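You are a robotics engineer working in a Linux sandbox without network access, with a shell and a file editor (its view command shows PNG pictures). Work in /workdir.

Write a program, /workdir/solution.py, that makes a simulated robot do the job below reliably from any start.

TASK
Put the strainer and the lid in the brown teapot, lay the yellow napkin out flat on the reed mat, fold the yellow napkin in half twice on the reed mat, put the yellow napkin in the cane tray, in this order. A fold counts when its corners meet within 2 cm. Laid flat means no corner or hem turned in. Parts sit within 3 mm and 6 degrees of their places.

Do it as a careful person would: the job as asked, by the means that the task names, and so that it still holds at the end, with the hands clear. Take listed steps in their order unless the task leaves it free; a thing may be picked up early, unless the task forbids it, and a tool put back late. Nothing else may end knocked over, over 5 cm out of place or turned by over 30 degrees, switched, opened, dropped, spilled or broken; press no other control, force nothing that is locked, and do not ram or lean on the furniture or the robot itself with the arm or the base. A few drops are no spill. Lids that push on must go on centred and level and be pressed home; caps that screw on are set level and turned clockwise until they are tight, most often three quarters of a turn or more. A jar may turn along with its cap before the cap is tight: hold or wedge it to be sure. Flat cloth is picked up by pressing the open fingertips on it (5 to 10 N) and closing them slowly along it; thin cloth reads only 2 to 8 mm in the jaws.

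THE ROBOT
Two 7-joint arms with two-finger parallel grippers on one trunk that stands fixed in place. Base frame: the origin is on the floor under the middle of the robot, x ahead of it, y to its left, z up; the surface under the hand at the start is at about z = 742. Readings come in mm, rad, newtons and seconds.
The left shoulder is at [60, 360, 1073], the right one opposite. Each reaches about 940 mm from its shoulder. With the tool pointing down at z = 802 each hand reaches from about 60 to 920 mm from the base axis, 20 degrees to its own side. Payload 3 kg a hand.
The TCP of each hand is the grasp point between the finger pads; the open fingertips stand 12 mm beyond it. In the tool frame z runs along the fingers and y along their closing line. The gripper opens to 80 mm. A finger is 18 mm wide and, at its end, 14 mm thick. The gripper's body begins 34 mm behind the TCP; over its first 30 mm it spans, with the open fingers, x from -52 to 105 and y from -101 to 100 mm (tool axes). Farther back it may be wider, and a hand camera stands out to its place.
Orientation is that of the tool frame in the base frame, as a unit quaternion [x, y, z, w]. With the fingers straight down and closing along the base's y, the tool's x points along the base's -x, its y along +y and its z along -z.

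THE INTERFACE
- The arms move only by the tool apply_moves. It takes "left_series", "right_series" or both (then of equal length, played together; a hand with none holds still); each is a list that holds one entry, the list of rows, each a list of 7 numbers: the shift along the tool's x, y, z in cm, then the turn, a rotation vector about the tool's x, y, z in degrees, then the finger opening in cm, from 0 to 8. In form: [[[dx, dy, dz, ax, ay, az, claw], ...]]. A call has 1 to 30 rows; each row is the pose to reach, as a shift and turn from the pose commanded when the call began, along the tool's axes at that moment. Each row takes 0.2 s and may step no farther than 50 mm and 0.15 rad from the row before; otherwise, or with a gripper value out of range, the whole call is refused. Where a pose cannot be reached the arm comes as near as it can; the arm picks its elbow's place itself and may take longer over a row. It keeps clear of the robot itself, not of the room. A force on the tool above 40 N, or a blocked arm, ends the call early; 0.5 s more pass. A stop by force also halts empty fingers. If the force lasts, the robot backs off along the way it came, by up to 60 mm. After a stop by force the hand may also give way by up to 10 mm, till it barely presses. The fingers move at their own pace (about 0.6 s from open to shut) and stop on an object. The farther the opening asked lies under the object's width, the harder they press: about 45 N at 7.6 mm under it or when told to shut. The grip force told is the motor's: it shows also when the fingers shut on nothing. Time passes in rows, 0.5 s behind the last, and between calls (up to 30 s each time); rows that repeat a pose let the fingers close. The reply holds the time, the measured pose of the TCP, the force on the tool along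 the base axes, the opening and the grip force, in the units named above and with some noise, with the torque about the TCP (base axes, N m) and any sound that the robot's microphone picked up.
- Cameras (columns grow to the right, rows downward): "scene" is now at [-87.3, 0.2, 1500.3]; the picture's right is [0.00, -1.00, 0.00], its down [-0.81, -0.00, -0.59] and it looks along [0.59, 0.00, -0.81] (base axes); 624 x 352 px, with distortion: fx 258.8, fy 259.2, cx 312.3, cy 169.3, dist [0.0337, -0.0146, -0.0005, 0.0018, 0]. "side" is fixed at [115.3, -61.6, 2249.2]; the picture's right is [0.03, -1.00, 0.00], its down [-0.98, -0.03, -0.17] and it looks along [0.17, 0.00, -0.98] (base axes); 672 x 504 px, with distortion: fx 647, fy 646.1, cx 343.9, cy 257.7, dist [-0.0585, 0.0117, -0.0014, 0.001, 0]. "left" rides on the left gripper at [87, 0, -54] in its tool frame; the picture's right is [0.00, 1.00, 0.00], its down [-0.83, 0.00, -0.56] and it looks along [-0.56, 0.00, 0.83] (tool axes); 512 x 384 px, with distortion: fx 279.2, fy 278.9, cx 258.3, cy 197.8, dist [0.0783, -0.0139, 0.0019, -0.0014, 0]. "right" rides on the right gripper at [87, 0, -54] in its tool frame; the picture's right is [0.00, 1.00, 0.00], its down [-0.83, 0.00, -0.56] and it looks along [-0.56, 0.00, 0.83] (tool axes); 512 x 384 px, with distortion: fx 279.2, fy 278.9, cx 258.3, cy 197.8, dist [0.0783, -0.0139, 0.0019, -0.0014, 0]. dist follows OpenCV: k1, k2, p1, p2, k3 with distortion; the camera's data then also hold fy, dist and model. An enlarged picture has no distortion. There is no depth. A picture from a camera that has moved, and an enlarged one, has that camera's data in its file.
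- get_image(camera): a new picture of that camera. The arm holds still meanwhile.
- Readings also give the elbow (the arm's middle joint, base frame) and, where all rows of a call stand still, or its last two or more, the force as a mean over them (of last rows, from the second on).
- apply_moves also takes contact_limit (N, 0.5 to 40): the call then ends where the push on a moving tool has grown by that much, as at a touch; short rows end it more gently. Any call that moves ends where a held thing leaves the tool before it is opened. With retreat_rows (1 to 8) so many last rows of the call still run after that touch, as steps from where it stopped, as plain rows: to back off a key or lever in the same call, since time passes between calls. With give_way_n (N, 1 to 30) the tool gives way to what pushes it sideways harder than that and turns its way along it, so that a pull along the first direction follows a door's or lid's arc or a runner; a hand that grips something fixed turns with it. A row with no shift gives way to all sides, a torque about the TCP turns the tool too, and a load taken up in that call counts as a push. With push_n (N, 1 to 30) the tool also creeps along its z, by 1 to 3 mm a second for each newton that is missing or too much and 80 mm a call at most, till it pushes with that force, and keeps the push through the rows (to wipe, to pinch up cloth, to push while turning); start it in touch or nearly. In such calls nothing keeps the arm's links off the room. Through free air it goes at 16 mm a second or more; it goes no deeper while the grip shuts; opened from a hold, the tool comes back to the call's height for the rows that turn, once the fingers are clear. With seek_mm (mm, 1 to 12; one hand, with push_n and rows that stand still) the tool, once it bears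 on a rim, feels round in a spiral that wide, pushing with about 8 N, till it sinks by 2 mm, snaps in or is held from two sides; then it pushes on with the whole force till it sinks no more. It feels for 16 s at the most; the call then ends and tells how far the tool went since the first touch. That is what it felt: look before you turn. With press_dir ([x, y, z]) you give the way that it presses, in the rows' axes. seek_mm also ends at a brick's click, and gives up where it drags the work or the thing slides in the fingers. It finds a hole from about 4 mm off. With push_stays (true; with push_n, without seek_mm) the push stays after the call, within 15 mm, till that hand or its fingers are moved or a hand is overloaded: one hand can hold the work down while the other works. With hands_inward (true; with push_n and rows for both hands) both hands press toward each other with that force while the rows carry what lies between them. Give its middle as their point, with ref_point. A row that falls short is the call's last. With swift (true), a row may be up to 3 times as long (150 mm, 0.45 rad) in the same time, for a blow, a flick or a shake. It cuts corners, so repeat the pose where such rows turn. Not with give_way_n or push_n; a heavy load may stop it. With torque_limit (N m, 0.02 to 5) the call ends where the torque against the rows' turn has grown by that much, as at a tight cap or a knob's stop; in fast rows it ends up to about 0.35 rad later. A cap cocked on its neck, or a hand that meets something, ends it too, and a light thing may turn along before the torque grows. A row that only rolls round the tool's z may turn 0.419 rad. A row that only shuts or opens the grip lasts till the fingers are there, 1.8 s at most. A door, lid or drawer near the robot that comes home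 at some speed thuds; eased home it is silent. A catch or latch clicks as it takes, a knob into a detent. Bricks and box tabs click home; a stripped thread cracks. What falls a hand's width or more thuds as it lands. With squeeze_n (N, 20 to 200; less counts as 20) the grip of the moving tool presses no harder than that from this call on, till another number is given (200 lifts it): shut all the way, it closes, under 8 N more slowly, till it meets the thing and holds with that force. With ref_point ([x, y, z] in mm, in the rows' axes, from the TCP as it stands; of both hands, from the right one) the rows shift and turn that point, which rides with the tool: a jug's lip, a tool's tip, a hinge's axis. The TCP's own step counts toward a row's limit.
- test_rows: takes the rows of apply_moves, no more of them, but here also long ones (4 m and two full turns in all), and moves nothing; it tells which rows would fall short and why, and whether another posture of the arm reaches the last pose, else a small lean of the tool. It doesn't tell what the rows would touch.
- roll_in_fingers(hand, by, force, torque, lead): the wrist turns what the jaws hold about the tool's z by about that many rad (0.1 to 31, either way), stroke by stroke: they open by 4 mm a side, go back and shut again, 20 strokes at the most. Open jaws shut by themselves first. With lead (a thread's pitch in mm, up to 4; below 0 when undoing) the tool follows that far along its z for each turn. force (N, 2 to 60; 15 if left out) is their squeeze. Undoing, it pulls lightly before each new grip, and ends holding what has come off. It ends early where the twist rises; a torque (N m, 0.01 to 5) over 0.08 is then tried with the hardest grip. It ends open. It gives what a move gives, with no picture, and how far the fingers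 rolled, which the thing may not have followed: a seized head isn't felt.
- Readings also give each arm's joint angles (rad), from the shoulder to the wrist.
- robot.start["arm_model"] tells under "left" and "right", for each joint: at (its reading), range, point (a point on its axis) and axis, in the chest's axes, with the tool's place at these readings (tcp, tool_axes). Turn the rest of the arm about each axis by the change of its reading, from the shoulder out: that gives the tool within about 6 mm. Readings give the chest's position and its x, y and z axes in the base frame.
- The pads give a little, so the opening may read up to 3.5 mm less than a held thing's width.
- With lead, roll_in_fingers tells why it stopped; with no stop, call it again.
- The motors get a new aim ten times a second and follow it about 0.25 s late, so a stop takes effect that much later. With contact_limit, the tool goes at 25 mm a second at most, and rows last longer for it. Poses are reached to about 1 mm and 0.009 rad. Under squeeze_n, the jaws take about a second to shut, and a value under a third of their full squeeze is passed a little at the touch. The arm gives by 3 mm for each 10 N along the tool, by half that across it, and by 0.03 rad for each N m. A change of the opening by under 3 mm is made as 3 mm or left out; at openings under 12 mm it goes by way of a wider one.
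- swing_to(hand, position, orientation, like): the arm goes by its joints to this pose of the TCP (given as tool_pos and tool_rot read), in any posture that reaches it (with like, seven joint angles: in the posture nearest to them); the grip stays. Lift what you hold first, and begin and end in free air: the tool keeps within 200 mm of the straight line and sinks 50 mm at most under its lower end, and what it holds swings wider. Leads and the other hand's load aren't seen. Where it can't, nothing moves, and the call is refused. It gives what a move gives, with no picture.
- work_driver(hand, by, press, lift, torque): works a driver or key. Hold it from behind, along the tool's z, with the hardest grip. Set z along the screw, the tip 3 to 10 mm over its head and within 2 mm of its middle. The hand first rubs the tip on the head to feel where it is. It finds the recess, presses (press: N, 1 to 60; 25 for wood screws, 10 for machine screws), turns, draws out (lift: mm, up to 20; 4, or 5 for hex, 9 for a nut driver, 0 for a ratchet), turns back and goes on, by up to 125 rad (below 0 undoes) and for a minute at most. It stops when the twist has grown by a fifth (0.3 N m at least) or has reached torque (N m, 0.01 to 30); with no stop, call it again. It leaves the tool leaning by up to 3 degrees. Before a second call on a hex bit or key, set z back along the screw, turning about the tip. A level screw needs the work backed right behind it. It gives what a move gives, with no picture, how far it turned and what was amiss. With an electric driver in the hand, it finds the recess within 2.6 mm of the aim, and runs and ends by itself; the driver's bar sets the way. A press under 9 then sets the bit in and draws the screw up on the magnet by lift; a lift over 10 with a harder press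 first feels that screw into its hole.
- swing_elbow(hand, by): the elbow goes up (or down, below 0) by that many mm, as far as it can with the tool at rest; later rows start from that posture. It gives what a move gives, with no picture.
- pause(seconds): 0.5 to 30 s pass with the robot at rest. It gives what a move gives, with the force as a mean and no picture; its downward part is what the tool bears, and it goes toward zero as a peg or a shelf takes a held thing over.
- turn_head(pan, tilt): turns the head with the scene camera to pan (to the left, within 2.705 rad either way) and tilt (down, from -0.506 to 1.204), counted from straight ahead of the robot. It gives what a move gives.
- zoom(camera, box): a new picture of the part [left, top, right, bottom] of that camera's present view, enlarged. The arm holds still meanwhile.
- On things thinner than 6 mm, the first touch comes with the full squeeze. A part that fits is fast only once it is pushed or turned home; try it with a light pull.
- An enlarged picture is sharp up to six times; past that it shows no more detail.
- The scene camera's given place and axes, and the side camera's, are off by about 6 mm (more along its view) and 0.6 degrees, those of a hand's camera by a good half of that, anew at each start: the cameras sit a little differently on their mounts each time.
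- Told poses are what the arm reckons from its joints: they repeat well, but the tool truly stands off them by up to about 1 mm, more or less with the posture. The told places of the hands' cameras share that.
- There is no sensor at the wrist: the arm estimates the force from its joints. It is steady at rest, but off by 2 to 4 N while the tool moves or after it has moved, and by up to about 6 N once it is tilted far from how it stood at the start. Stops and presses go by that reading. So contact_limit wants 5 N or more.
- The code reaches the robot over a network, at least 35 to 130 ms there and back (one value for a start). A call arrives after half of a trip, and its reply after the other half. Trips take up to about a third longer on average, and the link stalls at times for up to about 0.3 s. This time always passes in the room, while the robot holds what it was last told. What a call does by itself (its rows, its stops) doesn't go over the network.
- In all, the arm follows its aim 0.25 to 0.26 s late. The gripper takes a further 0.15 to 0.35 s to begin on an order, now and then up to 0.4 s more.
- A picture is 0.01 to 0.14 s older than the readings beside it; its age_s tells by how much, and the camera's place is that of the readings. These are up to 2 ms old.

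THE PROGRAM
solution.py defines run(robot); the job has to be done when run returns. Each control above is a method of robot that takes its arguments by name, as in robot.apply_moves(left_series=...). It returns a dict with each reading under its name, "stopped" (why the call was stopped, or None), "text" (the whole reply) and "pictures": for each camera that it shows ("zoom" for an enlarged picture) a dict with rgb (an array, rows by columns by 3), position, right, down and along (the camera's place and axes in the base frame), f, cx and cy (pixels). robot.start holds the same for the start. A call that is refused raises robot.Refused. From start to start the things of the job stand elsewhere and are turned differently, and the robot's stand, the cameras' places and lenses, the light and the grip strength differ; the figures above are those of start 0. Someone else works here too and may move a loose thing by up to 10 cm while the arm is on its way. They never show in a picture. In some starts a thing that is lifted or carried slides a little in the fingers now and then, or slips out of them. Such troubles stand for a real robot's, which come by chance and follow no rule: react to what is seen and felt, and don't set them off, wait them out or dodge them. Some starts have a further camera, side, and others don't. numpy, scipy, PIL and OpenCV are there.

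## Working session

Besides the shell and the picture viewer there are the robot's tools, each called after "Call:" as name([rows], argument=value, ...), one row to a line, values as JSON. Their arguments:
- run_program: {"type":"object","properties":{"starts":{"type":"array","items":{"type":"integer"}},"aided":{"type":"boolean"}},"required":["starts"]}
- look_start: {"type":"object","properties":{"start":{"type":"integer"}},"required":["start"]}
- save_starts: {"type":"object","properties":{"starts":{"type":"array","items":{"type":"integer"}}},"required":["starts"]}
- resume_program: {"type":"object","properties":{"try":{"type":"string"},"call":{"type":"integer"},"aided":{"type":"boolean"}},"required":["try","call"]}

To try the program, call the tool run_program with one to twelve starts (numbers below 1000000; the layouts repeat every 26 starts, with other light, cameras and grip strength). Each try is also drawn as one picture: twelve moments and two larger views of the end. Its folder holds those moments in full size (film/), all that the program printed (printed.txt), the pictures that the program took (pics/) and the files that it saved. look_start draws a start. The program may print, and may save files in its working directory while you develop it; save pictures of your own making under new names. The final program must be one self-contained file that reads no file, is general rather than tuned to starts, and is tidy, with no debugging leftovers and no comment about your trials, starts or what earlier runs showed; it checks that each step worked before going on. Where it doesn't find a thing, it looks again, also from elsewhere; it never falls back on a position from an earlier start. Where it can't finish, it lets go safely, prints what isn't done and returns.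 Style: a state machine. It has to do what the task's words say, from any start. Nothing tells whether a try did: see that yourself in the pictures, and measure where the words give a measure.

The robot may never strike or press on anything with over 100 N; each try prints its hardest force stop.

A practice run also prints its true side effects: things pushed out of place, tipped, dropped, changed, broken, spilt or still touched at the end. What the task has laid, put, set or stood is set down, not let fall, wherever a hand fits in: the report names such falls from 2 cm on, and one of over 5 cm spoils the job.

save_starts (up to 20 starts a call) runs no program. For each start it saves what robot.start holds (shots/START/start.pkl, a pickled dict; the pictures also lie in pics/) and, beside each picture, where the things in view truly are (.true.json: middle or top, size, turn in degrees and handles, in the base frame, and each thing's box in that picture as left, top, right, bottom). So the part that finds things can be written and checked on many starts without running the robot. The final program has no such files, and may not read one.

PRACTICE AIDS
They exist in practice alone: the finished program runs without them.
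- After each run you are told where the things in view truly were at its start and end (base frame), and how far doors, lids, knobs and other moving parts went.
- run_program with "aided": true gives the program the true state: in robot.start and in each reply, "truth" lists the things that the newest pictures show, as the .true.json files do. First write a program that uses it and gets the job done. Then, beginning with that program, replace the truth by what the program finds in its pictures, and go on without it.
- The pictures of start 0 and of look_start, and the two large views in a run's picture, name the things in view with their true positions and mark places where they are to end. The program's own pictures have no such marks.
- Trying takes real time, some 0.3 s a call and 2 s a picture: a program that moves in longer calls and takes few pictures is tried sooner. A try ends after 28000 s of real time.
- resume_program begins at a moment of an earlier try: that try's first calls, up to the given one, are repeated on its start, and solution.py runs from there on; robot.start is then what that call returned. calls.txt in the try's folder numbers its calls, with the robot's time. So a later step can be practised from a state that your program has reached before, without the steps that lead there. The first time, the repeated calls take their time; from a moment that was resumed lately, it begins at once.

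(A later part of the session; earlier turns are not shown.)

```bash
cd /workdir; cat dev/p_eyes.py dev/p_outline.py
```

```text
# ---------------------------------------------------------------- the table and what stands on it

TABLE_Z, MAT_Z, TRAY_Z, TRAY_RIM_Z = 740.0, 742.0, 745.0, 760.0
MAT_HALF = 220.0
TRAY_SIZE = np.array([360.0, 220.0])
MAT = rectangle(np.full(2, 2 * MAT_HALF), blueness)
TRAY = rectangle(TRAY_SIZE, blueness)

# A round thing shows an edge this high over its foot, and is brown or not at the probe's radius.
Round = namedtuple("Round", "edge height probe brown")
MOUTH = Round(circle(26.2, brightness), 77.0, 30.0, True)
SEATED_LID = Round(circle(30.3, darkness), 9.0, 21.0, True)
KNOB = Round(circle(6.0, not_brown), 33.0, 14.0, True)
# A part is gripped this high over its foot, from this opening to this width; seated, its foot is at this z.
Part = namedtuple("Part", "name look height grip claw width seat")
STRAINER = Part("strainer", Round(circle(23.0, brightness), 55.0, 26.0, False), 57.0, 53.0, 80.0, 57.8, 780.0)
LID = Part("lid", Round(circle(30.3, not_brown), 9.0, 21.0, True), 33.0, 30.5, 50.0, 17.0, 830.0)


def find_round(view, thing, near, half, floor, apart_from=None, least=0.45):
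    """The foot of the round thing within half of near, or None; floor gives the height under a place."""
    plan = Plan(view, near, half + 36, floor(near) + thing.height, max(half / 220, 0.7))
    score = match(plan, thing.edge)
    if apart_from is not None:
        score[np.linalg.norm(plan.grid - apart_from, axis=-1) < 70] = 0
    for _ in range(4):
        spot, matched = best_place(plan, score)
        score[np.linalg.norm(plan.grid - spot, axis=-1) < 15] = 0
        middle, fitted = fit_circle(view, thing.edge, at(spot, floor(spot) + thing.height), 0.1)
        ring = np.c_[middle[:2] + thing.probe * thing.edge.normals, np.full(len(thing.edge.normals), middle[2])]
        uv = np.clip(view.pixels(ring), 0, view.size - 1).astype(int)
        brown = np.percentile(not_brown(view.rgb[uv[:, 1], uv[:, 0]]), 30) < -0.2
        if (matched + fitted) / 2 > least and brown == thing.brown:
            return middle - thing.height * UP
    return None


class Eyes:
    """Takes the hand cameras over the table and corrects their pictures."""

    SIGHT_LINE = unit([-0.46, 0.0, 0.89])  # in the tool frame, through a part of the picture clear of the fingers

    def __init__(self, arms):
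        self.arms = arms
        self.errors = {camera: np.zeros(6) for camera in (*HANDS, "scene")}
        self.gains = {camera: np.ones(3) for camera in self.errors}  # they make the mat look grey
        self.lens, self.mount = {}, {}
        for hand in HANDS:
            position, rotation = arms.pose(hand)
            self.lens[hand] = lens = View(arms.robot.start["pictures"][hand])
            self.mount[hand] = (lens.position - position) @ rotation, lens.axes @ rotation

    def view(self, camera):
        picture = self.arms.call("get_image", camera=camera)["pictures"][camera]
        return View(picture, self.gains[camera]).remounted(self.errors[camera])

    def close_up(self, hand, middle, half):
        """An enlarged view of the square about the middle."""
        position, rotation = self.arms.pose(hand)
        lens = copy.copy(self.lens[hand])
        lens.position, lens.axes = position + rotation @ self.mount[hand][0], self.mount[hand][1] @ rotation.T
        uv = np.clip(lens.pixels(middle + half * np.array([[1, 1, 0], [1, -1, 0], [-1, 1, 0], [-1, -1, 0]])), 0, lens.size)
        if np.ptp(uv, axis=0).min() < 40:
            return self.view(hand)
        reply = self.arms.call("zoom", camera=hand, box=[int(v) for v in (*uv.min(0), *uv.max(0))])
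        return View(reply["pictures"]["zoom"], self.gains[hand]).remounted(self.errors[hand])

    def station(self, hand, target, yaw, distance):
        """The pose from which the camera looks at the target as steeply as the arm allows."""
        hinge = at(-across(along(self.arms.bearing(hand, target))), 0)
        stops = []
        for lean in sorted(range(-24, 49, 3), key=abs):
            rotation = turn(hinge, lean) @ tool(yaw, -27)
            stops.append(To(target - rotation @ (self.mount[hand][0] + distance * self.SIGHT_LINE), rotation, 80.0))
        return min(stops, key=lambda stop: max(abs(self.arms.spare(hand, *stop[:2]) - 125), 110))

    def parked(self, hand, clear_of):
        """A pose on the hand's own side, well away from that place."""
        return To(np.array([600.0, SIDE[hand] * max(440, SIDE[hand] * clear_of[1] + 430), 960.0]), tool(-30 * SIDE[hand]), 80.0)

    def go_over(self, target, hand=None, yaw=0.0, distance=430.0):
        """Brings a camera over the target and tells whose it is."""
        hand = hand or HANDS[int(target[1] < -30)]
        stop = self.station(hand, target, yaw, distance)
        self.arms.travel({hand: stop, other(hand): self.parked(other(hand), stop.position)})
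        return hand


class Stuck(Exception):
    """The job cannot go on."""


class Table:
    """Where the mat, the tray and the teapot are."""

    def __init__(self, arms, eyes):
        self.arms, self.eyes = arms, eyes
        self.mat = self.tray = self.pot = None
        self.tray_yaw = 0.0

    def find_mat(self):
        """Finds the mat, and by its edges and its colour sets the hand cameras right."""
        yaws = range(-12, 13, 3)
        for pan, tilt in ((None, None), (0.0, 0.85), (-0.4, 0.75), (0.4, 0.75)):
            if pan is not None:
                self.arms.travel({h: self.eyes.parked(h, [0, 250 * SIDE[h]]) for h in HANDS})
                self.arms.call("turn_head", pan=pan, tilt=tilt)
            middle, _, share = find_rectangle(self.eyes.view("scene"), MAT, at([650, 0], MAT_Z), np.array([550, 750]), yaws)
            if share < 0.55:
                continue
            views = [(h, self.eyes.view(self.eyes.go_over(middle, h, yaw)))
                     for h, yaw in (("right", 0), ("right", 90), ("left", -90), ("left", 0))]
            middle, yaw, _ = find_rectangle(views[0][1], MAT, middle, 320, yaws)
            self.mat, errors, share = calibrate(views, MAT, middle, yaw)
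            if share > 0.8:
                self.eyes.errors.update(errors)
                for hand, view in views:
                    plan = Plan(view, self.mat, 200, MAT_Z, 4.0)
                    red, yellow = np.median(tint(plan.rgb[plan.seen]), 0)
                    self.eyes.gains[hand] = np.exp([-red, 0.0, yellow])
                return
        raise Stuck("the reed mat was not found")

    def find_tray(self):
        """Finds the cane tray beside the mat, and the teapot by its mouth or by what is in it."""
        for shift, yaw in (((0, -350), 90), ((-30, -350), 0), ((-70, -480), 0)):
            near = at(self.mat + shift, TRAY_RIM_Z)
            view = self.eyes.view(self.eyes.go_over(near, "right", yaw))
            middle, self.tray_yaw, share = find_rectangle(view, TRAY, near, 330, range(-30, 31, 3))
            self.tray = middle[:2]
            pot = self.pot_in(view, self.tray, 300)
            self.pot = self.pot if pot is None else pot
            if share > 0.4 and self.pot is not None:
                return
        raise Stuck("the cane tray with the teapot was not found")

    def pot_in(self, view, near, half):
        for thing, z in ((STRAINER.look, STRAINER.seat), (MOUTH, TRAY_Z)):
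            foot = find_round(view, thing, near, half, lambda _: z)
            if foot is not None:
                return foot[:2]
        return None

    def in_tray(self, points, margin=0.0):
        local = (np.asarray(points)[..., :2] - self.tray) @ turn(UP, self.tray_yaw)[:2, :2]
        return (np.abs(local) < TRAY_SIZE / 2 + margin).all(-1)

    def on_mat(self, points, margin=0.0):
        return (np.abs(np.asarray(points)[..., :2] - self.mat) < MAT_HALF + margin).all(-1)

    def floor(self, spot):
        return MAT_Z if self.on_mat(spot, 8) else TRAY_Z if self.in_tray(spot) else TABLE_Z

    def has_room(self, position, rotation):
        """True if the fingers keep clear of the tray's rim, and the gripper's body of the table and the teapot."""
        if position[2] < TRAY_RIM_Z + FINGERTIP and self.in_tray(position, 22) and not self.in_tray(position, -38):
            return False
        lowest = position[2] + min(rotation[2] @ (x, y, -34) for x, wide in ((-52, 101), (52, 101), (100, 30)) for y in (-wide, wide))
        x, y, _ = (at(self.pot, position[2] + 34) - position) @ rotation
        return lowest > MAT_Z and np.hypot(max(-52 - x, x - 105, 0), max(abs(y) - 101, 0)) >= np.interp(lowest, (830, 850, 875), (98, 45, 0))

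    def places(self, first):
        """Where to look for a thing: where it was last, then all over the table."""
        shifts = ((70, 340), (0, 0), (0, -350), (250, 300), (-100, 430), (250, -100))
        return ([] if first is None else [first[:2]]) + [self.mat + shift for shift in shifts]

    def napkin_in(self, view, near, half, scale=1.0):
        plan = Plan(view, near, half, self.floor(near) + 1, scale)
        return Outline(plan, self.in_tray(plan.grid, 12))


# ---------------------------------------------------------------- seeing the napkin

NAPKIN = 290.0
HEM_INSET = 28.0          # mm between a hem and the check line beside it
CHECK = 58.7              # mm from one check line to the next
# Where the edge should be, the way out from there, and by how many mm it falls shorter than a flat edge may.
Flaw = namedtuple("Flaw", "point outward size")


def tint(rgb):
    """Red over green and green over blue, as logarithms: shading drops out of both."""
    light = np.log(rgb + 4)
    return light[..., :2] - light[..., 1:]


def disc(radius):
    return cv2.getStructuringElement(cv2.MORPH_ELLIPSE, (2 * int(radius) + 1,) * 2)


def line_through(points):
    """A point of the line that fits best, and its direction from the first point to the last."""
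    middle = points.mean(0)
    direction = np.linalg.svd(points - middle, full_matrices=False)[2][0]
    return middle, direction * np.sign(direction @ (points[-1] - points[0]))


def crossing(one, other):
    (p, d), (q, e) = one, other
    return p + d * ((q - p) @ across(e)) / (d @ across(e))


class Corner:
    """A tip of the outline with the two stretches of edge that leave it, one point a millimetre."""

    def __init__(self, tip, legs, directions, checked):
        self.tip, self.legs, self.directions, self.checked = tip, legs, directions, checked
        self.inward = unit(directions[0] + directions[1])


class Outline:
    """The napkin in a plan: its edge (one point a millimetre, anticlockwise), check lines and corners."""

    def __init__(self, plan, on_cane):
        self.plan = plan
        red, yellow = np.moveaxis(cv2.GaussianBlur(tint(plan.rgb), (0, 0), 0.7), -1, 0)
        pure = ((yellow > np.where(on_cane, 0.66, 0.56)) & (red > 0.03) & (red < 0.25) & plan.seen).astype(np.uint8)
        pure = cv2.morphologyEx(pure, cv2.MORPH_OPEN, disc(2 / plan.scale))
        cloth = np.where(on_cane, yellow > 0.58, (yellow + 2 * red > 0.55) & (yellow > 0.22))
        cloth &= plan.seen & (cv2.dilate(pure, disc(9 / plan.scale)) > 0)
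        cloth = cv2.morphologyEx(cloth.astype(np.uint8), cv2.MORPH_CLOSE, disc(2 / plan.scale))
        rims = cv2.findContours(cloth, cv2.RETR_EXTERNAL, cv2.CHAIN_APPROX_NONE)[0]
        rim = max(rims, key=cv2.contourArea, default=None)
        self.area = 0.0 if rim is None else cv2.contourArea(rim) * plan.scale ** 2
        self.found = self.area > 3000
        if not self.found:
            return
        self.mask = cv2.drawContours(np.zeros_like(cloth), [rim], -1, 1, -1)
        self.whole = bool(cv2.erode(plan.seen.astype(np.uint8), disc(3), borderValue=0)[self.mask > 0].all())
        self.middle = plan.points(np.argwhere(self.mask)[:, ::-1]).mean(0)
        self.lines = ((red - np.median(red[self.mask > 0])) * cv2.erode(self.mask, disc(2))).astype(np.float32)
        edge = gaussian_filter1d(plan.points(rim[:, 0]), 1.5, axis=0, mode="wrap")
        if cv2.contourArea(edge.astype(np.float32), True) < 0:
            edge = edge[::-1]
        edge = np.r_[edge, edge[:1]]
        walked = np.r_[0, np.cumsum(np.linalg.norm(np.diff(edge, axis=0), axis=1))]
        self.edge = np.stack([np.interp(np.arange(int(walked[-1])), walked, c) for c in edge.T], -1)
        self.corners = self.find_corners()

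    def sample(self, image, points):
        uv = self.plan.pixels(points).astype(np.float32).reshape(-1, np.shape(points)[-2], 2)
        return cv2.remap(image, uv[..., 0], uv[..., 1], cv2.INTER_LINEAR).reshape(np.shape(points)[:-1])

    def bends(self, reach):
        """The turn of the edge at each point, in degrees; positive where it juts out."""
        ahead, behind = np.roll(self.edge, -reach, 0) - self.edge, self.edge - np.roll(self.edge, reach, 0)
        return wrap(np.degrees(np.arctan2(ahead[:, 1], ahead[:, 0]) - np.arctan2(behind[:, 1], behind[:, 0])))

    def line_beside(self, start, direction, inward, length):
        """How plainly a check line runs beside this stretch of edge, as it does beside a hem."""
        steps, depths = np.arange(5.0, length, 2), np.arange(10, 46)
        best, inset = 0.0, 0
        for slant in np.linspace(-0.12, 0.12, 5):
            deep = depths[:, None] + slant * (steps - steps.mean())
            strips = [self.sample(self.lines, start + steps[:, None] * direction + (deep + shift)[..., None] * inward)
                      for shift in (-7, 0, 7)]
            crest = np.percentile(strips[1], 25, axis=1) - np.maximum(*(np.median(s, axis=1) for s in strips[::2]))
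            if crest.max() > best:
                best, inset = crest.max(), depths[crest.argmax()]
        return best * np.interp(abs(inset - HEM_INSET), (5, 12), (1, 0))

    def find_corners(self):
        count, sharp, gentle = len(self.edge), self.bends(16), np.abs(self.bends(18))
        corners = []
        for i in np.flatnonzero((sharp > 45) & (sharp >= maximum_filter1d(sharp, 31, mode="wrap"))):
            legs, lines = [], []
            for sign in (1, -1):
                index = (i + sign * np.arange(min(300, count // 2))) % count
                kink = gentle[index] * (np.arange(len(index)) > 26)
                first = int(np.argmax(kink > 24)) if (kink > 24).any() else len(index) - 1
                legs.append(self.edge[index[:first + int(np.argmax(kink[first:first + 22])) + 1]])
                lines.append(line_through(legs[-1][5:45]))
            directions = [line[1] for line in lines]
            square = abs(directions[0] @ directions[1]) < 0.35
            tip = crossing(*lines) if square else self.edge[i]
            checked = min(self.line_beside(tip, directions[k], directions[1 - k], min(len(legs[k]), 55)) for k in (0, 1))
            corners.append(Corner(tip, legs, directions, checked if square and dist(tip, self.edge[i]) < 10 else 0.0))
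        return corners

    def tips(self):
        """The places on the edge where it juts out."""
        bends = self.bends(30)
        return np.flatnonzero((bends > 22) & (bends >= maximum_filter1d(bends, 41, mode="wrap")))

    def hems(self):
        """For each point of the edge, whether it runs straight with a check line beside it."""
        count, straight = len(self.edge), np.abs(self.bends(24)) < 28
        plain = np.zeros(count, bool)
        for i in np.flatnonzero(straight)[::8]:
            index = np.arange(i - 22, i + 23) % count
            middle, direction = line_through(self.edge[index])
            plain[index] |= self.line_beside(middle - 25 * direction, direction, across(direction), 46) > 0.045
        return plain

    def box(self):
        """The middle of the smallest rectangle round it, and its short and long side as vectors."""
        points = cv2.boxPoints(cv2.minAreaRect(self.edge.astype(np.float32))).astype(float)
        return (points.mean(0), *sorted([points[1] - points[0], points[2] - points[1]], key=np.linalg.norm))

    def quad(self):
        """The four corners that the sides point to, anticlockwise, whatever became of the tips."""
        box = cv2.boxPoints(cv2.minAreaRect(self.edge.astype(np.float32))).astype(float)
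        box = box[np.argsort([heading(p - self.middle) for p in box])]
        for _ in range(3):
            sides = []
            for a, b in zip(box, np.roll(box, -1, 0)):
                direction = unit(b - a)
                share, off = (self.edge - a) @ direction / dist(a, b), (self.edge - a) @ across(direction)
                near = (np.abs(share - 0.5) < 0.33) & (np.abs(off) < 45)
                sides.append(line_through(self.edge[near][np.argsort(share[near])]) if near.sum() > 20 else (a, direction))
            box = np.array([crossing(sides[k - 1], sides[k]) for k in range(4)])
        return box

    def lengthwise(self):
        """Its corners as near right, far right, far left and near left, with a long side leading from the first."""
        quads = [np.roll(self.quad(), k, 0) for k in range(4)]
        quad = max(quads, key=lambda q: (dist(q[0], q[1]) > 0.75 * NAPKIN, q[1, 0] - q[0, 0]))
        tips = [min((c.tip for c in self.corners), key=lambda tip: dist(tip, p), default=p) for p in quad]
        return np.array([tip if dist(tip, p) < 16 else p for tip, p in zip(tips, quad)])

    def hem_course(self, a, b):
        """Where the hem from a to b should run, going by the check line beside it, and by how much the edge falls short."""
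        direction, steps, depths = unit(b - a), np.arange(-9.0, dist(a, b) + 9, 3), np.arange(-25.0, 60)
        probes = a + steps[:, None, None] * direction + depths[:, None] * across(direction)
        lines = median_filter(self.sample(self.lines, probes), (9, 1)) * (np.abs(depths - HEM_INSET) < 19)
        powers, weights = np.vander(steps / NAPKIN - 0.5, 4), lines.max(1).clip(0, 0.08) * 12
        fit = least_squares(lambda c: np.r_[weights * (powers @ c - depths[lines.argmax(1)]), c[:3] / 40],
                            [0, 0, 0, HEM_INSET], loss="cauchy", f_scale=2.0)
        margins = powers @ fit.x - depths[(self.sample(self.mask, probes) | (depths > 58)).argmax(1)]
        inset = np.clip(np.percentile(margins, 75), HEM_INSET - 3, HEM_INSET + 3)
        course = a + steps[:, None] * direction + (powers @ fit.x - inset)[:, None] * across(direction)
        return course, inset - margins * (np.median(weights) > 0.3)

    def flaws(self):
        """What is amiss at each corner (near right, far right, far left, near left) and along the hem after it."""
        quad = self.quad()
        quad = np.roll(quad, -int(np.argmin(quad.sum(1))), 0)
        courses, shortfalls = zip(*(self.hem_course(a, b) for a, b in zip(quad, np.roll(quad, -1, 0))))
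        quad = np.array([crossing(line_through(courses[k - 1][-8:]), line_through(courses[k][:8])) for k in range(4)])
        missing = [max(-cv2.pointPolygonTest(self.edge.astype(np.float32), p.tolist(), True), 0) for p in quad]
        flaws = []
        for k, (corner, course) in enumerate(zip(quad, courses)):
            ends = k, (k + 1) % 4
            clear = np.all([(course - quad[i]) @ unit(quad[j] - quad[i]) > 15 + 1.5 * missing[i] for i, j in (ends, ends[::-1])], 0)
            shortfall = gaussian_filter1d(shortfalls[k], 1.0) * clear
            blunt = self.bends(11)[np.linalg.norm(self.edge - corner, axis=1) < missing[k] + 14].max(initial=0) < 60
            flaws.append(Flaw(corner, unit(corner - self.middle), missing[k] - (8 if blunt else 10)))
            flaws.append(Flaw(course[shortfall.argmax()], -across(unit(course[-1] - course[0])), shortfall.max() - 10))
        return flaws

    def top_hem(self, corner, direction, inward):
        """The top layer's hem that leaves this corner, going by the two check lines beside it, and how unbroken they are."""
        steps, depths, found = np.arange(22.0, 124, 2), np.arange(5.0, 140), []
        for slant in np.linspace(-0.24, 0.24, 17):
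            strip = self.sample(self.lines, corner + steps[:, None] * direction + (depths[:, None] + slant * steps)[..., None] * inward)
            crest = strip - np.minimum(np.roll(strip, 7, 0), np.roll(strip, -7, 0))
            plain = np.percentile(maximum_filter1d(crest, 5, axis=0), 12, axis=1)
            both = np.minimum(plain[:65], maximum_filter1d(plain, 9)[round(CHECK):][:65])
            best = int(np.argmax(both + np.mean(strip[:65], 1)))
            found.append((both[best] + np.mean(strip[best]), both[best], depths[best], slant))
        _, plain, depth, slant = max(found)
        return (corner + (depth - HEM_INSET) * inward, unit(direction + slant * inward)), plain

    def side_toward(self, direction):
        """The side of its box that points most nearly this way, as a vector."""
        return max((sign * side for side in self.box()[1:] for sign in (1, -1)), key=lambda side: unit(side) @ direction)

    def gap(self, first, second, height):
        """How far apart the corners lie where these two sides begin; the top layer stands this high."""
        corner, first, second = self.box()[0] - (first + second) / 2, unit(first), unit(second)
        hems, plain = zip(self.top_hem(corner, first, second), self.top_hem(corner, second, first))
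        tips = [self.edge[np.argmin(self.edge @ way)] for way in (first + 0.4 * second, second + 0.4 * first)]
        tips.append(self.plan.lifted(crossing(*hems), height))
        return max(dist(a, b) for a in tips for b in tips) if min(plain) > 0.045 else np.inf

    def inward(self, tip):
        return unit(self.edge[np.linalg.norm(self.edge - tip, axis=1) < 40].mean(0) - tip)

    def nearest(self, point):
        return self.edge[np.argmin(np.linalg.norm(self.edge - point, axis=1))]
```

```bash
cd /workdir; cat dev/d_trace.py dev/x_lab3.py dev/x_arc.py; cat tools/sub.py tools/seq.py tools/stages.py; ls runs | tail -30
```

```text
# ======== development only
import os, time, pickle, re, json, traceback
np.set_printoptions(precision=1, suppress=True, linewidth=200)
T0=time.time(); LOG=open('log.txt','a'); START=int((re.findall(r'start(\d+)',os.getcwd()) or [0])[-1])
TRUTH={}; NCALL=[0]; NOW=[0.]; STATE=['']; JOB=[None]; HOOK={}
def log(*a): print(f'[{NCALL[0]} {NOW[0]:.0f}s {time.time()-T0:.0f}]',*a,file=LOG,flush=True)
def note_truth(r):
    for t in r.get('truth',[]): TRUTH[t['name']]=t
def cloth():
    n=TRUTH.get('yellow napkin')
    if not n: return ''
    C=np.array(n['own_corners']); D=np.linalg.norm(C[:,None]-C,axis=-1)
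    return f"open {n['lies_open']} near {np.sort(D,1)[:,1].max():.0f} all {D.max():.0f} {C.astype(int).tolist()}"
def parts(): return [(k[-6:],TRUTH[k]['centre'],TRUTH[k]['tilt']) for k in ('teapot strainer','brown teapot lid','brown teapot') if k in TRUTH]
def hands(): 
    a=JOB[0].arms; return ' '.join(f"{h[0].upper()}{a.pose(h)[0]} F{a.force(h)} o{a.opening(h)} g{a.grip(h)}" for h in HANDS)
class Spy:
    def __init__(s,robot): s.r=robot; s.start=robot.start; s.Refused=robot.Refused; note_truth(robot.start)
    def __getattr__(s,name):
        def f(**a):
            NCALL[0]+=1
            try: r=getattr(s.r,name)(**a)
            except s.Refused as e: log('   REFUSED',name,str(e)[:200]); raise
            note_truth(r); NOW[0]=r.get('t',NOW[0])
            if name=='apply_moves' and HOOK.get('text'): log(r['text'][:1500])
            if name=='swing_to': log('   SWING',a['hand'],'like' in a)
            if r.get('stopped'): log('   STOP',r['stopped'][:90],[r.get(h+'_opening') for h in HANDS])
            if name in('apply_moves','test_rows') and ('short' in r['text'] or 'sound' in r['text']): log('   TEXT' if name!='test_rows' else '   TEST',[l[:170] for l in r['text'].split('\n') if 'short' in l or 'sound' in l])
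            if name=='apply_moves' and ('push_n' in a or 'contact_limit' in a): log('   moved',{k:v for k,v in a.items() if k in('push_n','contact_limit')},*[f"{h[0].upper()}{np.array(r[h+'_tool_pos'])} F{np.array(r[h+'_ft_force'])} o{r[h+'_opening']}" for h in HANDS if h+'_series' in a])
            return r
        return f
def wrap_method(cls,name,after):
    old=getattr(cls,name)
    def new(self,*a,**k):
        r=old(self,*a,**k); after(self,r,*a,**k); return r
    new.__name__=name; setattr(cls,name,new)
def _moved(s,r,ways,*a,**k):
    off={h:(round(dist(s.pose(h)[0],s.aim[h][0]),1),round(float(Rotation.from_matrix(s.aim[h][1].T@s.pose(h)[1]).magnitude()),3)) for h in ways}
    if not r or any(a>3.5 and s.pose(h)[0][2]>775 or b>.03 for h,(a,b) in off.items()): log('   move',r,off)
wrap_method(Arms,'move',_moved)
def keep(tag,view,**more):
    t=JOB[0].table
    pickle.dump(dict(view={**view.__dict__,'rgb':view.rgb.astype(np.float16)},truth=dict(TRUTH),state=STATE[0],mat=t.mat,tray=t.tray,tray_yaw=t.tray_yaw,pot=t.pot,**more),open(f'v{NCALL[0]:04d}_{STATE[0]}_{tag}.pkl','wb'))
LAST=[None]
def _seen(s,r,cam,*a): LAST[0]=(r,cam); (STATE[0] in('survey','find_part','pick_part','seat_part','check_seat','fold_once','fold_again','stow') and keep(cam,r))
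wrap_method(Eyes,'view',_seen); wrap_method(Eyes,'close_up',_seen)
def quadlog(o):
    if o.area<7e4: return ''
    q=np.array([f.point for f in o.flaws()[::2]]); return 'L'+str(np.r_[np.linalg.norm(np.roll(q,-1,0)-q,axis=1),dist(q[0],q[2]),dist(q[1],q[3])].round().astype(int))
def _napkin(s,o):
    keep('napkin',LAST[0][0],hand=LAST[0][1],c=o.middle,did=HOOK.get('did',''),held=s.held,creases=list(s.creases)); b=o.box()
    log('NAPKIN after',HOOK.get('did',''),'area',round(o.area/841),'box',np.linalg.norm(b[1:],axis=1),'flaws',np.array([f.size for f in o.flaws()]) if o.area>7e4 else '',cloth(),quadlog(o))
wrap_method(ClothWork,'see_napkin',_napkin)
def _closer(s,o):
    if STATE[0] in('check_fold','check_stowed'):
        h=LAST[0][1]; keep('close',s.eyes.close_up(h,at(o.middle,MAT_Z),175 if len(s.creases)==1 else 115),hand=h,c=o.middle,did=HOOK.get('did',''),creases=list(s.creases))
wrap_method(ClothWork,'see_napkin',_closer)
wrap_method(ClothWork,'pinch',lambda s,r,g: log('   pinch',r,[(x.spot,round(x.yaw),x.tilt,int(x.out.any())) for x in g.values()],[s.arms.opening(h) for h in g]))
wrap_method(ClothWork,'press',lambda s,r,g: log('   press',[(round(float(r[h]-s.touch(g[h])[2]),1),float(s.arms.force(h)[2])) for h in g]))
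wrap_method(ClothWork,'slide',lambda s,r,*a,**k: log('   slide',r,*a))
wrap_method(ClothWork,'lift',lambda s,r,w,**k: log('   lift',r,[(s.arms.opening(h),s.arms.grip(h)) for h in w],cloth() if STATE[0][:4] in('fold','stow') else ''))
def C4(): return np.array(TRUTH['yellow napkin']['own_corners'],float)
def stage(tag): log('   STAGE',tag,json.dumps(dict(C=C4().tolist(),L=JOB[0].arms.pose('left')[0].tolist(),R=JOB[0].arms.pose('right')[0].tolist(),o=[JOB[0].arms.opening(h) for h in HANDS])))
def zkeep(j,tag,w=120):
    for h in HANDS:
        r=j.arms.call('zoom',camera=h,box=[256-w,max(384-int(w*1.5),0),256+w,384]); keep(tag+'_'+h,View(r['pictures']['zoom'],j.eyes.gains[h]).remounted(j.eyes.errors[h]),pose=j.arms.pose(h))
def _over(s,stops):
    stage('grip')
    r=s.arms.move(s.joined(stops),rest=1); stage('arc7'); return r
if HOOK.get('split',True): FoldStates.carry_over=_over
def _letgo(s,edge,hands):
    stage('down')
    for k,stops in enumerate(s.laying_stops(edge)): s.arms.move(s.joined(stops,hands),lead=True); k or stage('open')
EdgeWork.lay_edge=_letgo
wrap_method(EdgeWork,'layer_left',lambda s,r,e,h: log('   left',h,r,s.arms.opening(h),json.dumps([np.round(e.pair.middle+SIDE[h]*e.pair.span/2*along(e.pair.angle),1).tolist(),np.round(e.outward,3).tolist()])))
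_fold=FoldStates.fold
def _fold2(s,quad): log('   QUAD',json.dumps(np.round(quad,1).tolist())); stage('start'); return _fold(s,quad)
FoldStates.fold=_fold2
wrap_method(FoldStates,'stow',lambda s,r: stage('stowed'))
wrap_method(EdgeWork,'take_edge',lambda s,r,*a: len(s.creases)==2 and stage('scooped'))
wrap_method(FoldStates,'fold',lambda s,r,*a: (stage('done'),log('   fold',r.__name__,s.napkin_at,s.creases)))
wrap_method(TeapotStates,'see_part',lambda s,r,*a,**k: log('   see',r,parts()[int(s.part is LID):][:1]))
wrap_method(Table,'pot_in',lambda s,r,*a: log('   pot',r,parts()))
wrap_method(Table,'find_mat',lambda s,r: log('   mat',s.mat,TRUTH.get('reed mat',{}).get('top'),s.eyes.errors['left'],s.eyes.errors['right']))
wrap_method(Table,'find_tray',lambda s,r: log('   tray',s.tray,s.tray_yaw,TRUTH.get('cane tray',{}).get('centre')))
wrap_method(Outline,'gap',lambda s,r,*a: log('   gap',round(r,1),np.linalg.norm(s.box()[1:],axis=1)))
MEMO=('chance','tries','steps_done','spot','foot','hand','clutter','napkin_at','held','stalls','widest','misses','deeper','quad','cures','creases')
def memo(j): return dict(job={k:getattr(j,k) for k in MEMO},lid=j.part is LID,table={k:getattr(j.table,k) for k in('mat','tray','pot','tray_yaw')},eyes=dict(errors=j.eyes.errors,gains=j.eyes.gains,mount=j.eyes.mount,lens={h:v.__dict__ for h,v in j.eyes.lens.items()}),start={k:j.arms.robot.start[k] for k in('arm_model','chest position','pictures')},claw=j.arms.claw,aim=j.arms.aim,truth=dict(TRUTH))
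def drive(j,state,limit):
    JOB[0]=j; prev=''
    try:
        while state and NOW[0]<limit and state.__name__!=HOOK.get('until'):
            STATE[0]=n=state.__name__
            if n in('spread','check_fold','find_part','check_stowed'): pickle.dump(memo(j),open(f'memo{NCALL[0]:04d}_{n}.pkl','wb'))
            if n in('drag','lay','comb','iron','tauten','turn_round','fold_once','fold_again','turn_strip','draw_near','stow','start_over') or n=='centre' and prev!='comb': HOOK['did']=n+(str(j.worst) if n in('comb','iron') else '')
            log('STATE',n,*(parts() if n in('check_seat','part_slipped') or n=='spread' and 'did' not in HOOK else []))
            state=state(); prev=n
            if state is None and HOOK.get('again'): log('DONE',cloth()); j.tries.clear(); state=j.start_over
    except Stuck as e: log('STUCK',e); print('Stuck',e)
    except Exception: log('CRASH',traceback.format_exc()); print(traceback.format_exc())
    j.withdraw(); log('END',j.steps_done,cloth()); print('steps',j.steps_done,'t',NOW[0])
def revive(robot,path):
    m=pickle.load(open(path,'rb')); r=robot.pause(seconds=0.5); robot.start={**r,**m['start']}; TRUTH.update(m['truth']); j=Job(robot)
    for k,v in m['job'].items(): setattr(j,k,v)
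    for k,v in m['table'].items(): setattr(j.table,k,v)
    j.part=LID if m['lid'] else STRAINER; j.eyes.errors=m['eyes']['errors']; j.eyes.gains=m['eyes']['gains']; j.eyes.mount=m['eyes']['mount'];  JOB[0]=j; return j
def run(robot):
    j=Job(Spy(robot)); drive(j,j.survey,LIMIT)

def variant():
    p='/workdir/dev/queue.txt'; q=open(p).read().split(); open(p,'w').write(' '.join(q[1:])); log('VARIANT',q[0]); return q[0]
def snap(j,tag,hands=HANDS):
    for h in hands:
        r=j.arms.call('get_image',camera=h); cv2.imwrite(f's{NCALL[0]:03d}_{tag}_{h}.png',r['pictures'][h]['rgb'][:,:,::-1])
def zs(j,tag,h,w=110):
    r=j.arms.call('zoom',camera=h,box=[256-w,max(384-int(1.5*w),0),256+w,384]); cv2.imwrite(f's{NCALL[0]:03d}_{tag}_{h}.png',r['pictures']['zoom']['rgb'][:,:,::-1])
def film(j,tag):
    if 'head' not in HOOK:
        j.arms.call('turn_head',pan=-0.45,tilt=0.85); HOOK['head']=View(j.arms.call('get_image',camera='scene')['pictures']['scene'])
    p=j.arms.pose('right')[0]; u=HOOK['head'].pixels([p[0],p[1]+40,790]); w=44
    r=j.arms.call('zoom',camera='scene',box=[int(u[0]-w),int(u[1]-.75*w),int(u[0]+w),int(u[1]+.75*w)]); cv2.imwrite(f's{NCALL[0]:03d}_{tag}.png',r['pictures']['zoom']['rgb'][:,:,::-1])
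def own(tag,d):
    C=C4(); D=np.linalg.norm(C[:,None]-C,axis=-1).max(); s=across(d); b=C[C[:,2].argmin()] if not HOOK.get('ref') else C[HOOK['ref']]
    log('OWN',tag,*[np.array([(c-b)[:2]@d,(c-b)[:2]@s,c[2]-742]).round().astype(int) for c in C],f'3D {D:.0f}',JOB[0].arms.opening('right'))

_stage=stage
def stage(tag):
    _stage(tag); j=JOB[0]; own(tag,along(yaw_of(j.arms.pose('right')[1])-90))
def packet(j): j.napkin=j.see_napkin(); own('seen',-j.creases[1])
def creep(j,T=25):
    a=j.arms; C=C4(); c=C[:,:2].mean(0); m=j.see_napkin().middle; spot=c+unit(m-c)*16; S=lambda z,st:j.stop('right',spot,tool(0),z,0,st)
    a.travel({'right':S(120,45),'left':j.eyes.parked('left',m)}); a.move({'right':[S(30,30),S(0,4)]},rest=2); own('pressed',along(-90)); a.call('pause',seconds=T); a.move({'right':[S(40,10)]},rest=3); own('after',along(-90))
def spin(j,by,shift=(0,0)):
    a=j.arms; m=j.napkin.middle; y0=-by/2+30; S=lambda k,z,st:j.stop('right',m+k*np.array(shift),tool(y0+k*by),z,80,st)
    a.travel({'right':S(0,120,45),'left':j.eyes.parked('left',m)}); a.move({'right':[S(0,30,40),S(0,10,12),S(0,1,3)]+[S(k,1,10) for k in np.linspace(0,1,20)]+[S(1,40,12)]})
    j.creases=[along(heading(c)+by) for c in j.creases]; j.napkin_at=m+shift; packet(j)
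def put(**k): globals().update(k)
def sty(**k): put(STYLES=(*STYLES[:2],STYLES[2]._replace(**k)))
def go(j): log(j.stow().__name__); snap(j,'end',['right'])
def flip(j,bite=40,creep=.2,hang=118,tail=((175,116,20),(135,105,15),(100,80,15),(60,45,15),(20,20,15),(0,8,8)),aside=0,lay=True):
    a=j.arms; t=j.table; H=HANDS[1:]; sty(bite=float(bite))
    middle,*sides=j.napkin.box(); asd,f=(min((sign*unit(side) for side in sides for sign in(1,-1)),key=c.dot) for c in j.creases); side=np.sign(asd@across(f))
    near=Edge(Pair(j.napkin.nearest(middle-74*f+aside*asd),heading(f)+90,0.,0.),-f); L=along(t.tray_yaw); d=-across(L)
    far=Edge(Pair(t.tray+(side*aside-52)*L+78*d,t.tray_yaw,0.,0.),d)
    a.travel({'right':j.approach_edge(near)[1]['right'],'left':j.eyes.parked('left',middle)}); a.move(j.joined(j.approach_edge(near)[1:],H)); w=bite+8
    a.move(j.joined(j.edge_stops(near,1.5,[(bite+creep*(w-c),c,-5,3) for c in(w,*np.linspace(w,0,12),0)]),H),lead=True); b=bite+creep*w
    j.lift(j.joined(j.edge_stops(near,1.5,[(b,0,5,3),(b+5,0,24,8)]),H),rest=1); own('lift',f)
    a.move(j.joined(j.edge_stops(near,0,[(b+15,0,55,15),(b+40,0,90,15),(b+75,0,hang,15),(b+90,0,hang+8,15)]),H),rest=1); own('hang',f); film(j,'hang')
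    end=far.pair.middle-bite*d
    a.move(j.joined([j.pair_stop(far.pair._replace(middle=end-210*d),hang+4,step=20)],H),rest=1); own('turned',d); film(j,'turned')
    for k,(back,above,step) in enumerate(tail):
        a.move(j.joined([j.pair_stop(far.pair._replace(middle=end-back*d),above,step=step)],H)); own(f'tow{k}',d); k in(1,2,3) and film(j,f'tow{k}')
    if lay: j.lay_edge(far,H)
    else: a.move(j.joined(j.laying_stops(far)[0][:6],H),lead=True)
    a.move({'right':[To(a.raised('right',SAFE_HEIGHT+30),step=25)]}); own('away',d); snap(j,'away',H)
def run(robot):
    j=revive(Spy(robot),'/workdir/runs/059_start137/memo_end.pkl'); a=j.arms; HOOK['ref']=1; STATE[0]='stow'; j.creases=[along(237),along(147)]; j.misses=0
    d=pickle.load(open(sorted(__import__('glob').glob('/workdir/runs/059_start137/v*napkin.pkl'))[0],'rb')); v=View.__new__(View); v.__dict__.update(d['view']); v.rgb=v.rgb.astype(np.float32)
    j.napkin=j.table.napkin_in(v,d['c'],280); own('start',along(-33))
    exec(variant())
def stow4(j,tail,pre=0,pics=()):
    self=j; arms,table,hand=j.arms,j.table,'right'; a=arms
    middle,*sides=j.napkin.box()
    outward=max((sign*unit(side) for side in sides for sign in(1,-1)),key=j.creases[1].dot)
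    spot,course=j.napkin.nearest(middle+NAPKIN/4*outward),along(table.tray_yaw-90)
    place=table.tray-50*along(table.tray_yaw); end,swing=place+40*course,wrap(heading(course)-heading(outward))
    yaw=min((heading(outward)+90,heading(outward)-90),key=lambda y:max(abs(arms.roll(hand,spot,y)),abs(arms.roll(hand,end,y+swing))))
    edge=Edge(Pair(spot,yaw,0.,0.),outward)
    arms.travel({hand:j.approach_edge(edge)[0][hand]._replace(position=at(spot,SAFE_HEIGHT)),other(hand):j.eyes.parked(other(hand),spot)})
    log('take',j.take_edge(edge,[hand])); own('lift',-outward)
    knots=np.array([arms.aim[hand][0][:2],spot+10*outward+30*course,end-280*course,end-220*course]); way=[]
    L=lambda lean:turn(at(across(course),0),-lean)
    for share in np.linspace(0,1,9)[1:]:
        point=np.array([1,3,3,1])*share**np.arange(4)*(1-share)**np.arange(3,-1,-1)@knots
        way.append(j.stop(hand,point,tool(yaw+swing*min(1.4*share,1)),40+30*share,0,20))
    a.move({hand:way}); own('curve',-course)
    for k,(back,above,lean,step) in enumerate(tail):
        r=a.move({hand:[j.stop(hand,end-back*course,L(lean)@tool(yaw+swing),above,0,step)]}); own(f'tow{back} {r}',-course)
        if k in pics: film(j,f'tow{k}')
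    arms.move({hand:[To(),To(arms.shifted(hand,at(12*course,0)),claw=24.,step=4),To(),To(arms.shifted(hand,at(12*course,30)),step=10)]}); own('opened',-course)
    a.move({hand:[To(a.raised(hand,SAFE_HEIGHT+30),tool(yaw+swing),step=25)]}); own('away',-course); snap(j,'away',[hand])
HOOK['again']=True
UPW=((0.3,0.45),(0.65,0.8),(1.0,1.0))
ARCS=dict(A=ARC,B=UPW+((1.4,.88),(1.72,.6),(1.92,.26)),C=UPW+((1.42,.91),(1.75,.66),(1.95,.3)),
 D=((.3,.5),(.65,.9),(1.05,1.15),(1.45,.95),(1.75,.6),(1.92,.26)),F=((.3,.5),(.65,.9),(1.1,1.15),(1.45,.8),(1.7,.48),(1.88,.2)))
def _labfold(s,quad):
    global ARC
    log('   QUAD',json.dumps(np.round(quad,1).tolist())); stage('start')
    s.count("folding the napkin", 30)
    ARC=ARCS['D']; tilt=next((t for t in (0,3,6) if s.can_fold(s.plan_fold(quad,t))),None)
    if tilt is None: return s.turn_strip if s.creases else s.draw_near
    plan=s.plan_fold(quad,tilt); d=-plan.near.outward
    if s.take_edge(plan.near,HANDS):
        stage('grip'); C0=C4(); far=sorted(np.argsort(C0[:,:2]@d)[2:],key=lambda k:C0[k,:2]@across(d))
        names=list(np.random.default_rng(START+len(s.creases)).permutation(list(ARCS)))[:5 if s.creases else 3]
        if s.tries['trial%d'%len(s.creases)]: names=[]
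        s.tries['trial%d'%len(s.creases)]+=1
        for k,name in enumerate(names+['B']):
            B=C4(); q=quad+(B-C0)[far,:2].mean(0); ARC=ARCS[name]; plan=s.plan_fold(q,tilt)
            ok=s.arms.move(s.joined(plan.over),rest=1); E=C4()
            log('   TRIAL',len(s.creases),k,name,ok,json.dumps([((E-B)[far,:2]@d).round(1).tolist(),((E-B)[far,:2]@across(d)).round(1).tolist(),((B-C0)[far,:2]@d).round(1).tolist()]),[s.arms.opening(h) for h in HANDS])
            if not ok or k==len(names): break
            ARC=((0.06,0.2),)+UPW+ARCS['A'][3:]
            if not s.arms.move(s.joined(s.plan_fold(q,tilt).over[-2::-1])): ok=False; break
        if ok:
            stage('arc7'); s.lay_edge(plan.far,HANDS)
            s.napkin_at,s.deeper=(q.sum(0)+2*q[1:3].sum(0))/8,min(s.deeper,0); s.creases.append(plan.near.outward)
        s.put_down(HANDS)
    ARC=ARCS['B']
    r=s.check_fold if s.creases else s.spread
    stage('done'); log('   fold',r.__name__,s.napkin_at,s.creases); return r
FoldStates.fold=_labfold
def sub(p,*pairs):
    p=f'/workdir/dev/{p}.py'; s=open(p).read()
    for a,b in pairs:
        assert s.count(a)==1,(p,a,s.count(a)); s=s.replace(a,b)
    open(p,'w').write(s)
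def between(p,a,b,new):
    f=f'/workdir/dev/{p}.py'; s=open(f).read(); i=s.index(a); j=s.index(b,i) if b else len(s); open(f,'w').write(s[:i]+new+s[j:])
import sys,glob,re
for f in sorted(glob.glob(f'/workdir/runs/{sys.argv[1]}*/log.txt')):
    out=[]
    for l in open(f):
        m=re.search(r'\[(\d+) (\d+)s.*NAPKIN after (\S*) area (\d+).*flaws (\[.*?\])? open (\S+) near (\d+) all (\d+)',l)
        if m:
            d=m[3]; x=f"{d}:{m[6][1:] if m[6][0]=='0' else m[6]}"
            if m[5]: x+='/'+str(int(max(map(float,m[5][1:-1].split()))))
            if d[:4] in('fold','stow'): x+=f"({m[7] if d=='fold_once' else m[8]})@{m[2]}"
            if not out or out[-1].split('@')[0]!=x.split('@')[0]: out.append(x)
        elif 'STUCK' in l or 'CRASH' in l: out.append(l.strip()[:70])
        elif 'pinch False' in l: out.append('MISS')
        elif 'slide False' in l: out.append('noslide')
        elif 'part_slipped' in l: out.append('slip')
        elif ' DONE ' in l: out.append('DONE')
        elif 'STOP' in l and 'as much as' not in l and 'held thing' not in l: out.append('STOP')
        elif ' END ' in l: out.append('END'+l.split('END')[1][:2]+' t='+l.split()[1])
    print(f.split('/')[-2][4:],' '.join(out)); print()
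import sys,glob,re,json,numpy as np
np.set_printoptions(precision=0,suppress=True,linewidth=220)
def folds(f):
    cur=None; var=''
    for l in open(f):
        if 'VARIANT' in l: var=l.split('VARIANT')[1].strip()
        if 'STATE fold_' in l: cur=dict(kind=l.split()[-1],var=var,st={})
        elif cur is not None and ' QUAD ' in l: cur['Q']=np.array(json.loads(l.split('QUAD')[1]))
        elif cur is not None and ' STAGE ' in l:
            m=re.search(r'STAGE (\S+) (.*)',l); cur['st'][m[1]]={k:np.array(v) for k,v in json.loads(m[2]).items()}
            if m[1]=='done':
                if 'grip' in cur['st']: yield cur
                cur=None
def i(v): return '('+','.join(f'{x:.0f}' for x in v)+')'
if __name__=='__main__':
  for kind in('fold_once','fold_again'):
    print(kind)
    for f in sorted(glob.glob(f'/workdir/runs/{sys.argv[1]}*/log.txt')):
        for c in folds(f):
            if c['kind']!=kind: continue
            Q=c['Q']; d=(Q[1:3].mean(0)-Q[[0,3]].mean(0)); d/=np.linalg.norm(d); s=np.array([-d[1],d[0]]); M=np.array([[*d,0],[*s,0],[0,0,1]])
            S=c['st']; C0=S['start']['C']; last=[k for k in S if k.startswith('arc')][-1]
            out=[f.split('start')[1].split('/')[0].rjust(3),'V'+c['var'],'o',str(S['grip']['o'].tolist())]
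            if kind=='fold_once':
                idx=[np.linalg.norm(C0[:,:2]-q,axis=1).argmin() for q in Q]
                out+=['len',i([np.linalg.norm(C0[idx[a]]-C0[idx[b]]) for a,b in((0,1),(3,2),(0,3),(1,2))])]
                for a,b,h in((0,1,'R'),(3,2,'L')):
                    a,b=idx[a],idx[b]
                    out+=['|',h,'tip',i(M@(S['grip']['C'][a]-S['grip'][h])),'drag',i((M@(S[last]['C'][b]-C0[b]))[:2]),'sw',i((M@(S['done']['C'][b]-S[last]['C'][b]))[:2]),'err',i(M@(S['done']['C'][a]-S['done']['C'][b]))]
            else:
                o=np.argsort(C0[:,:2]@d); src,dst=o[:2],o[2:]; h='R' if (C0[src,:2].mean(0)-Q.mean(0))@s<0 else 'L'
                out+=[h,'pre',i(M@(C0[src[0]]-C0[src[1]])),i(M@(C0[dst[0]]-C0[dst[1]])),'tips',*[i(M@(S['grip']['C'][a]-S['grip'][h])) for a in src],'drag',*[i((M@(S[last]['C'][b]-C0[b]))[:2]) for b in dst],'end',*[i(M@(S['done']['C'][a]-S['done']['C'][dst].mean(0))) for a in (*src,dst[0])]]
            print(*out)
074_start137
075_start137
076_start137
077_start137
078_start137
079_start137
080_start165
080_start166
080_start167
080_start168
080_start169
080_start170
080_start171
080_start172
080_start173
080_start174
080_start175
080_start176
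081_start177
081_start178
081_start179
081_start180
081_start181
081_start182
081_start183
081_start184
081_start185
081_start186
081_start187
081_start188
```

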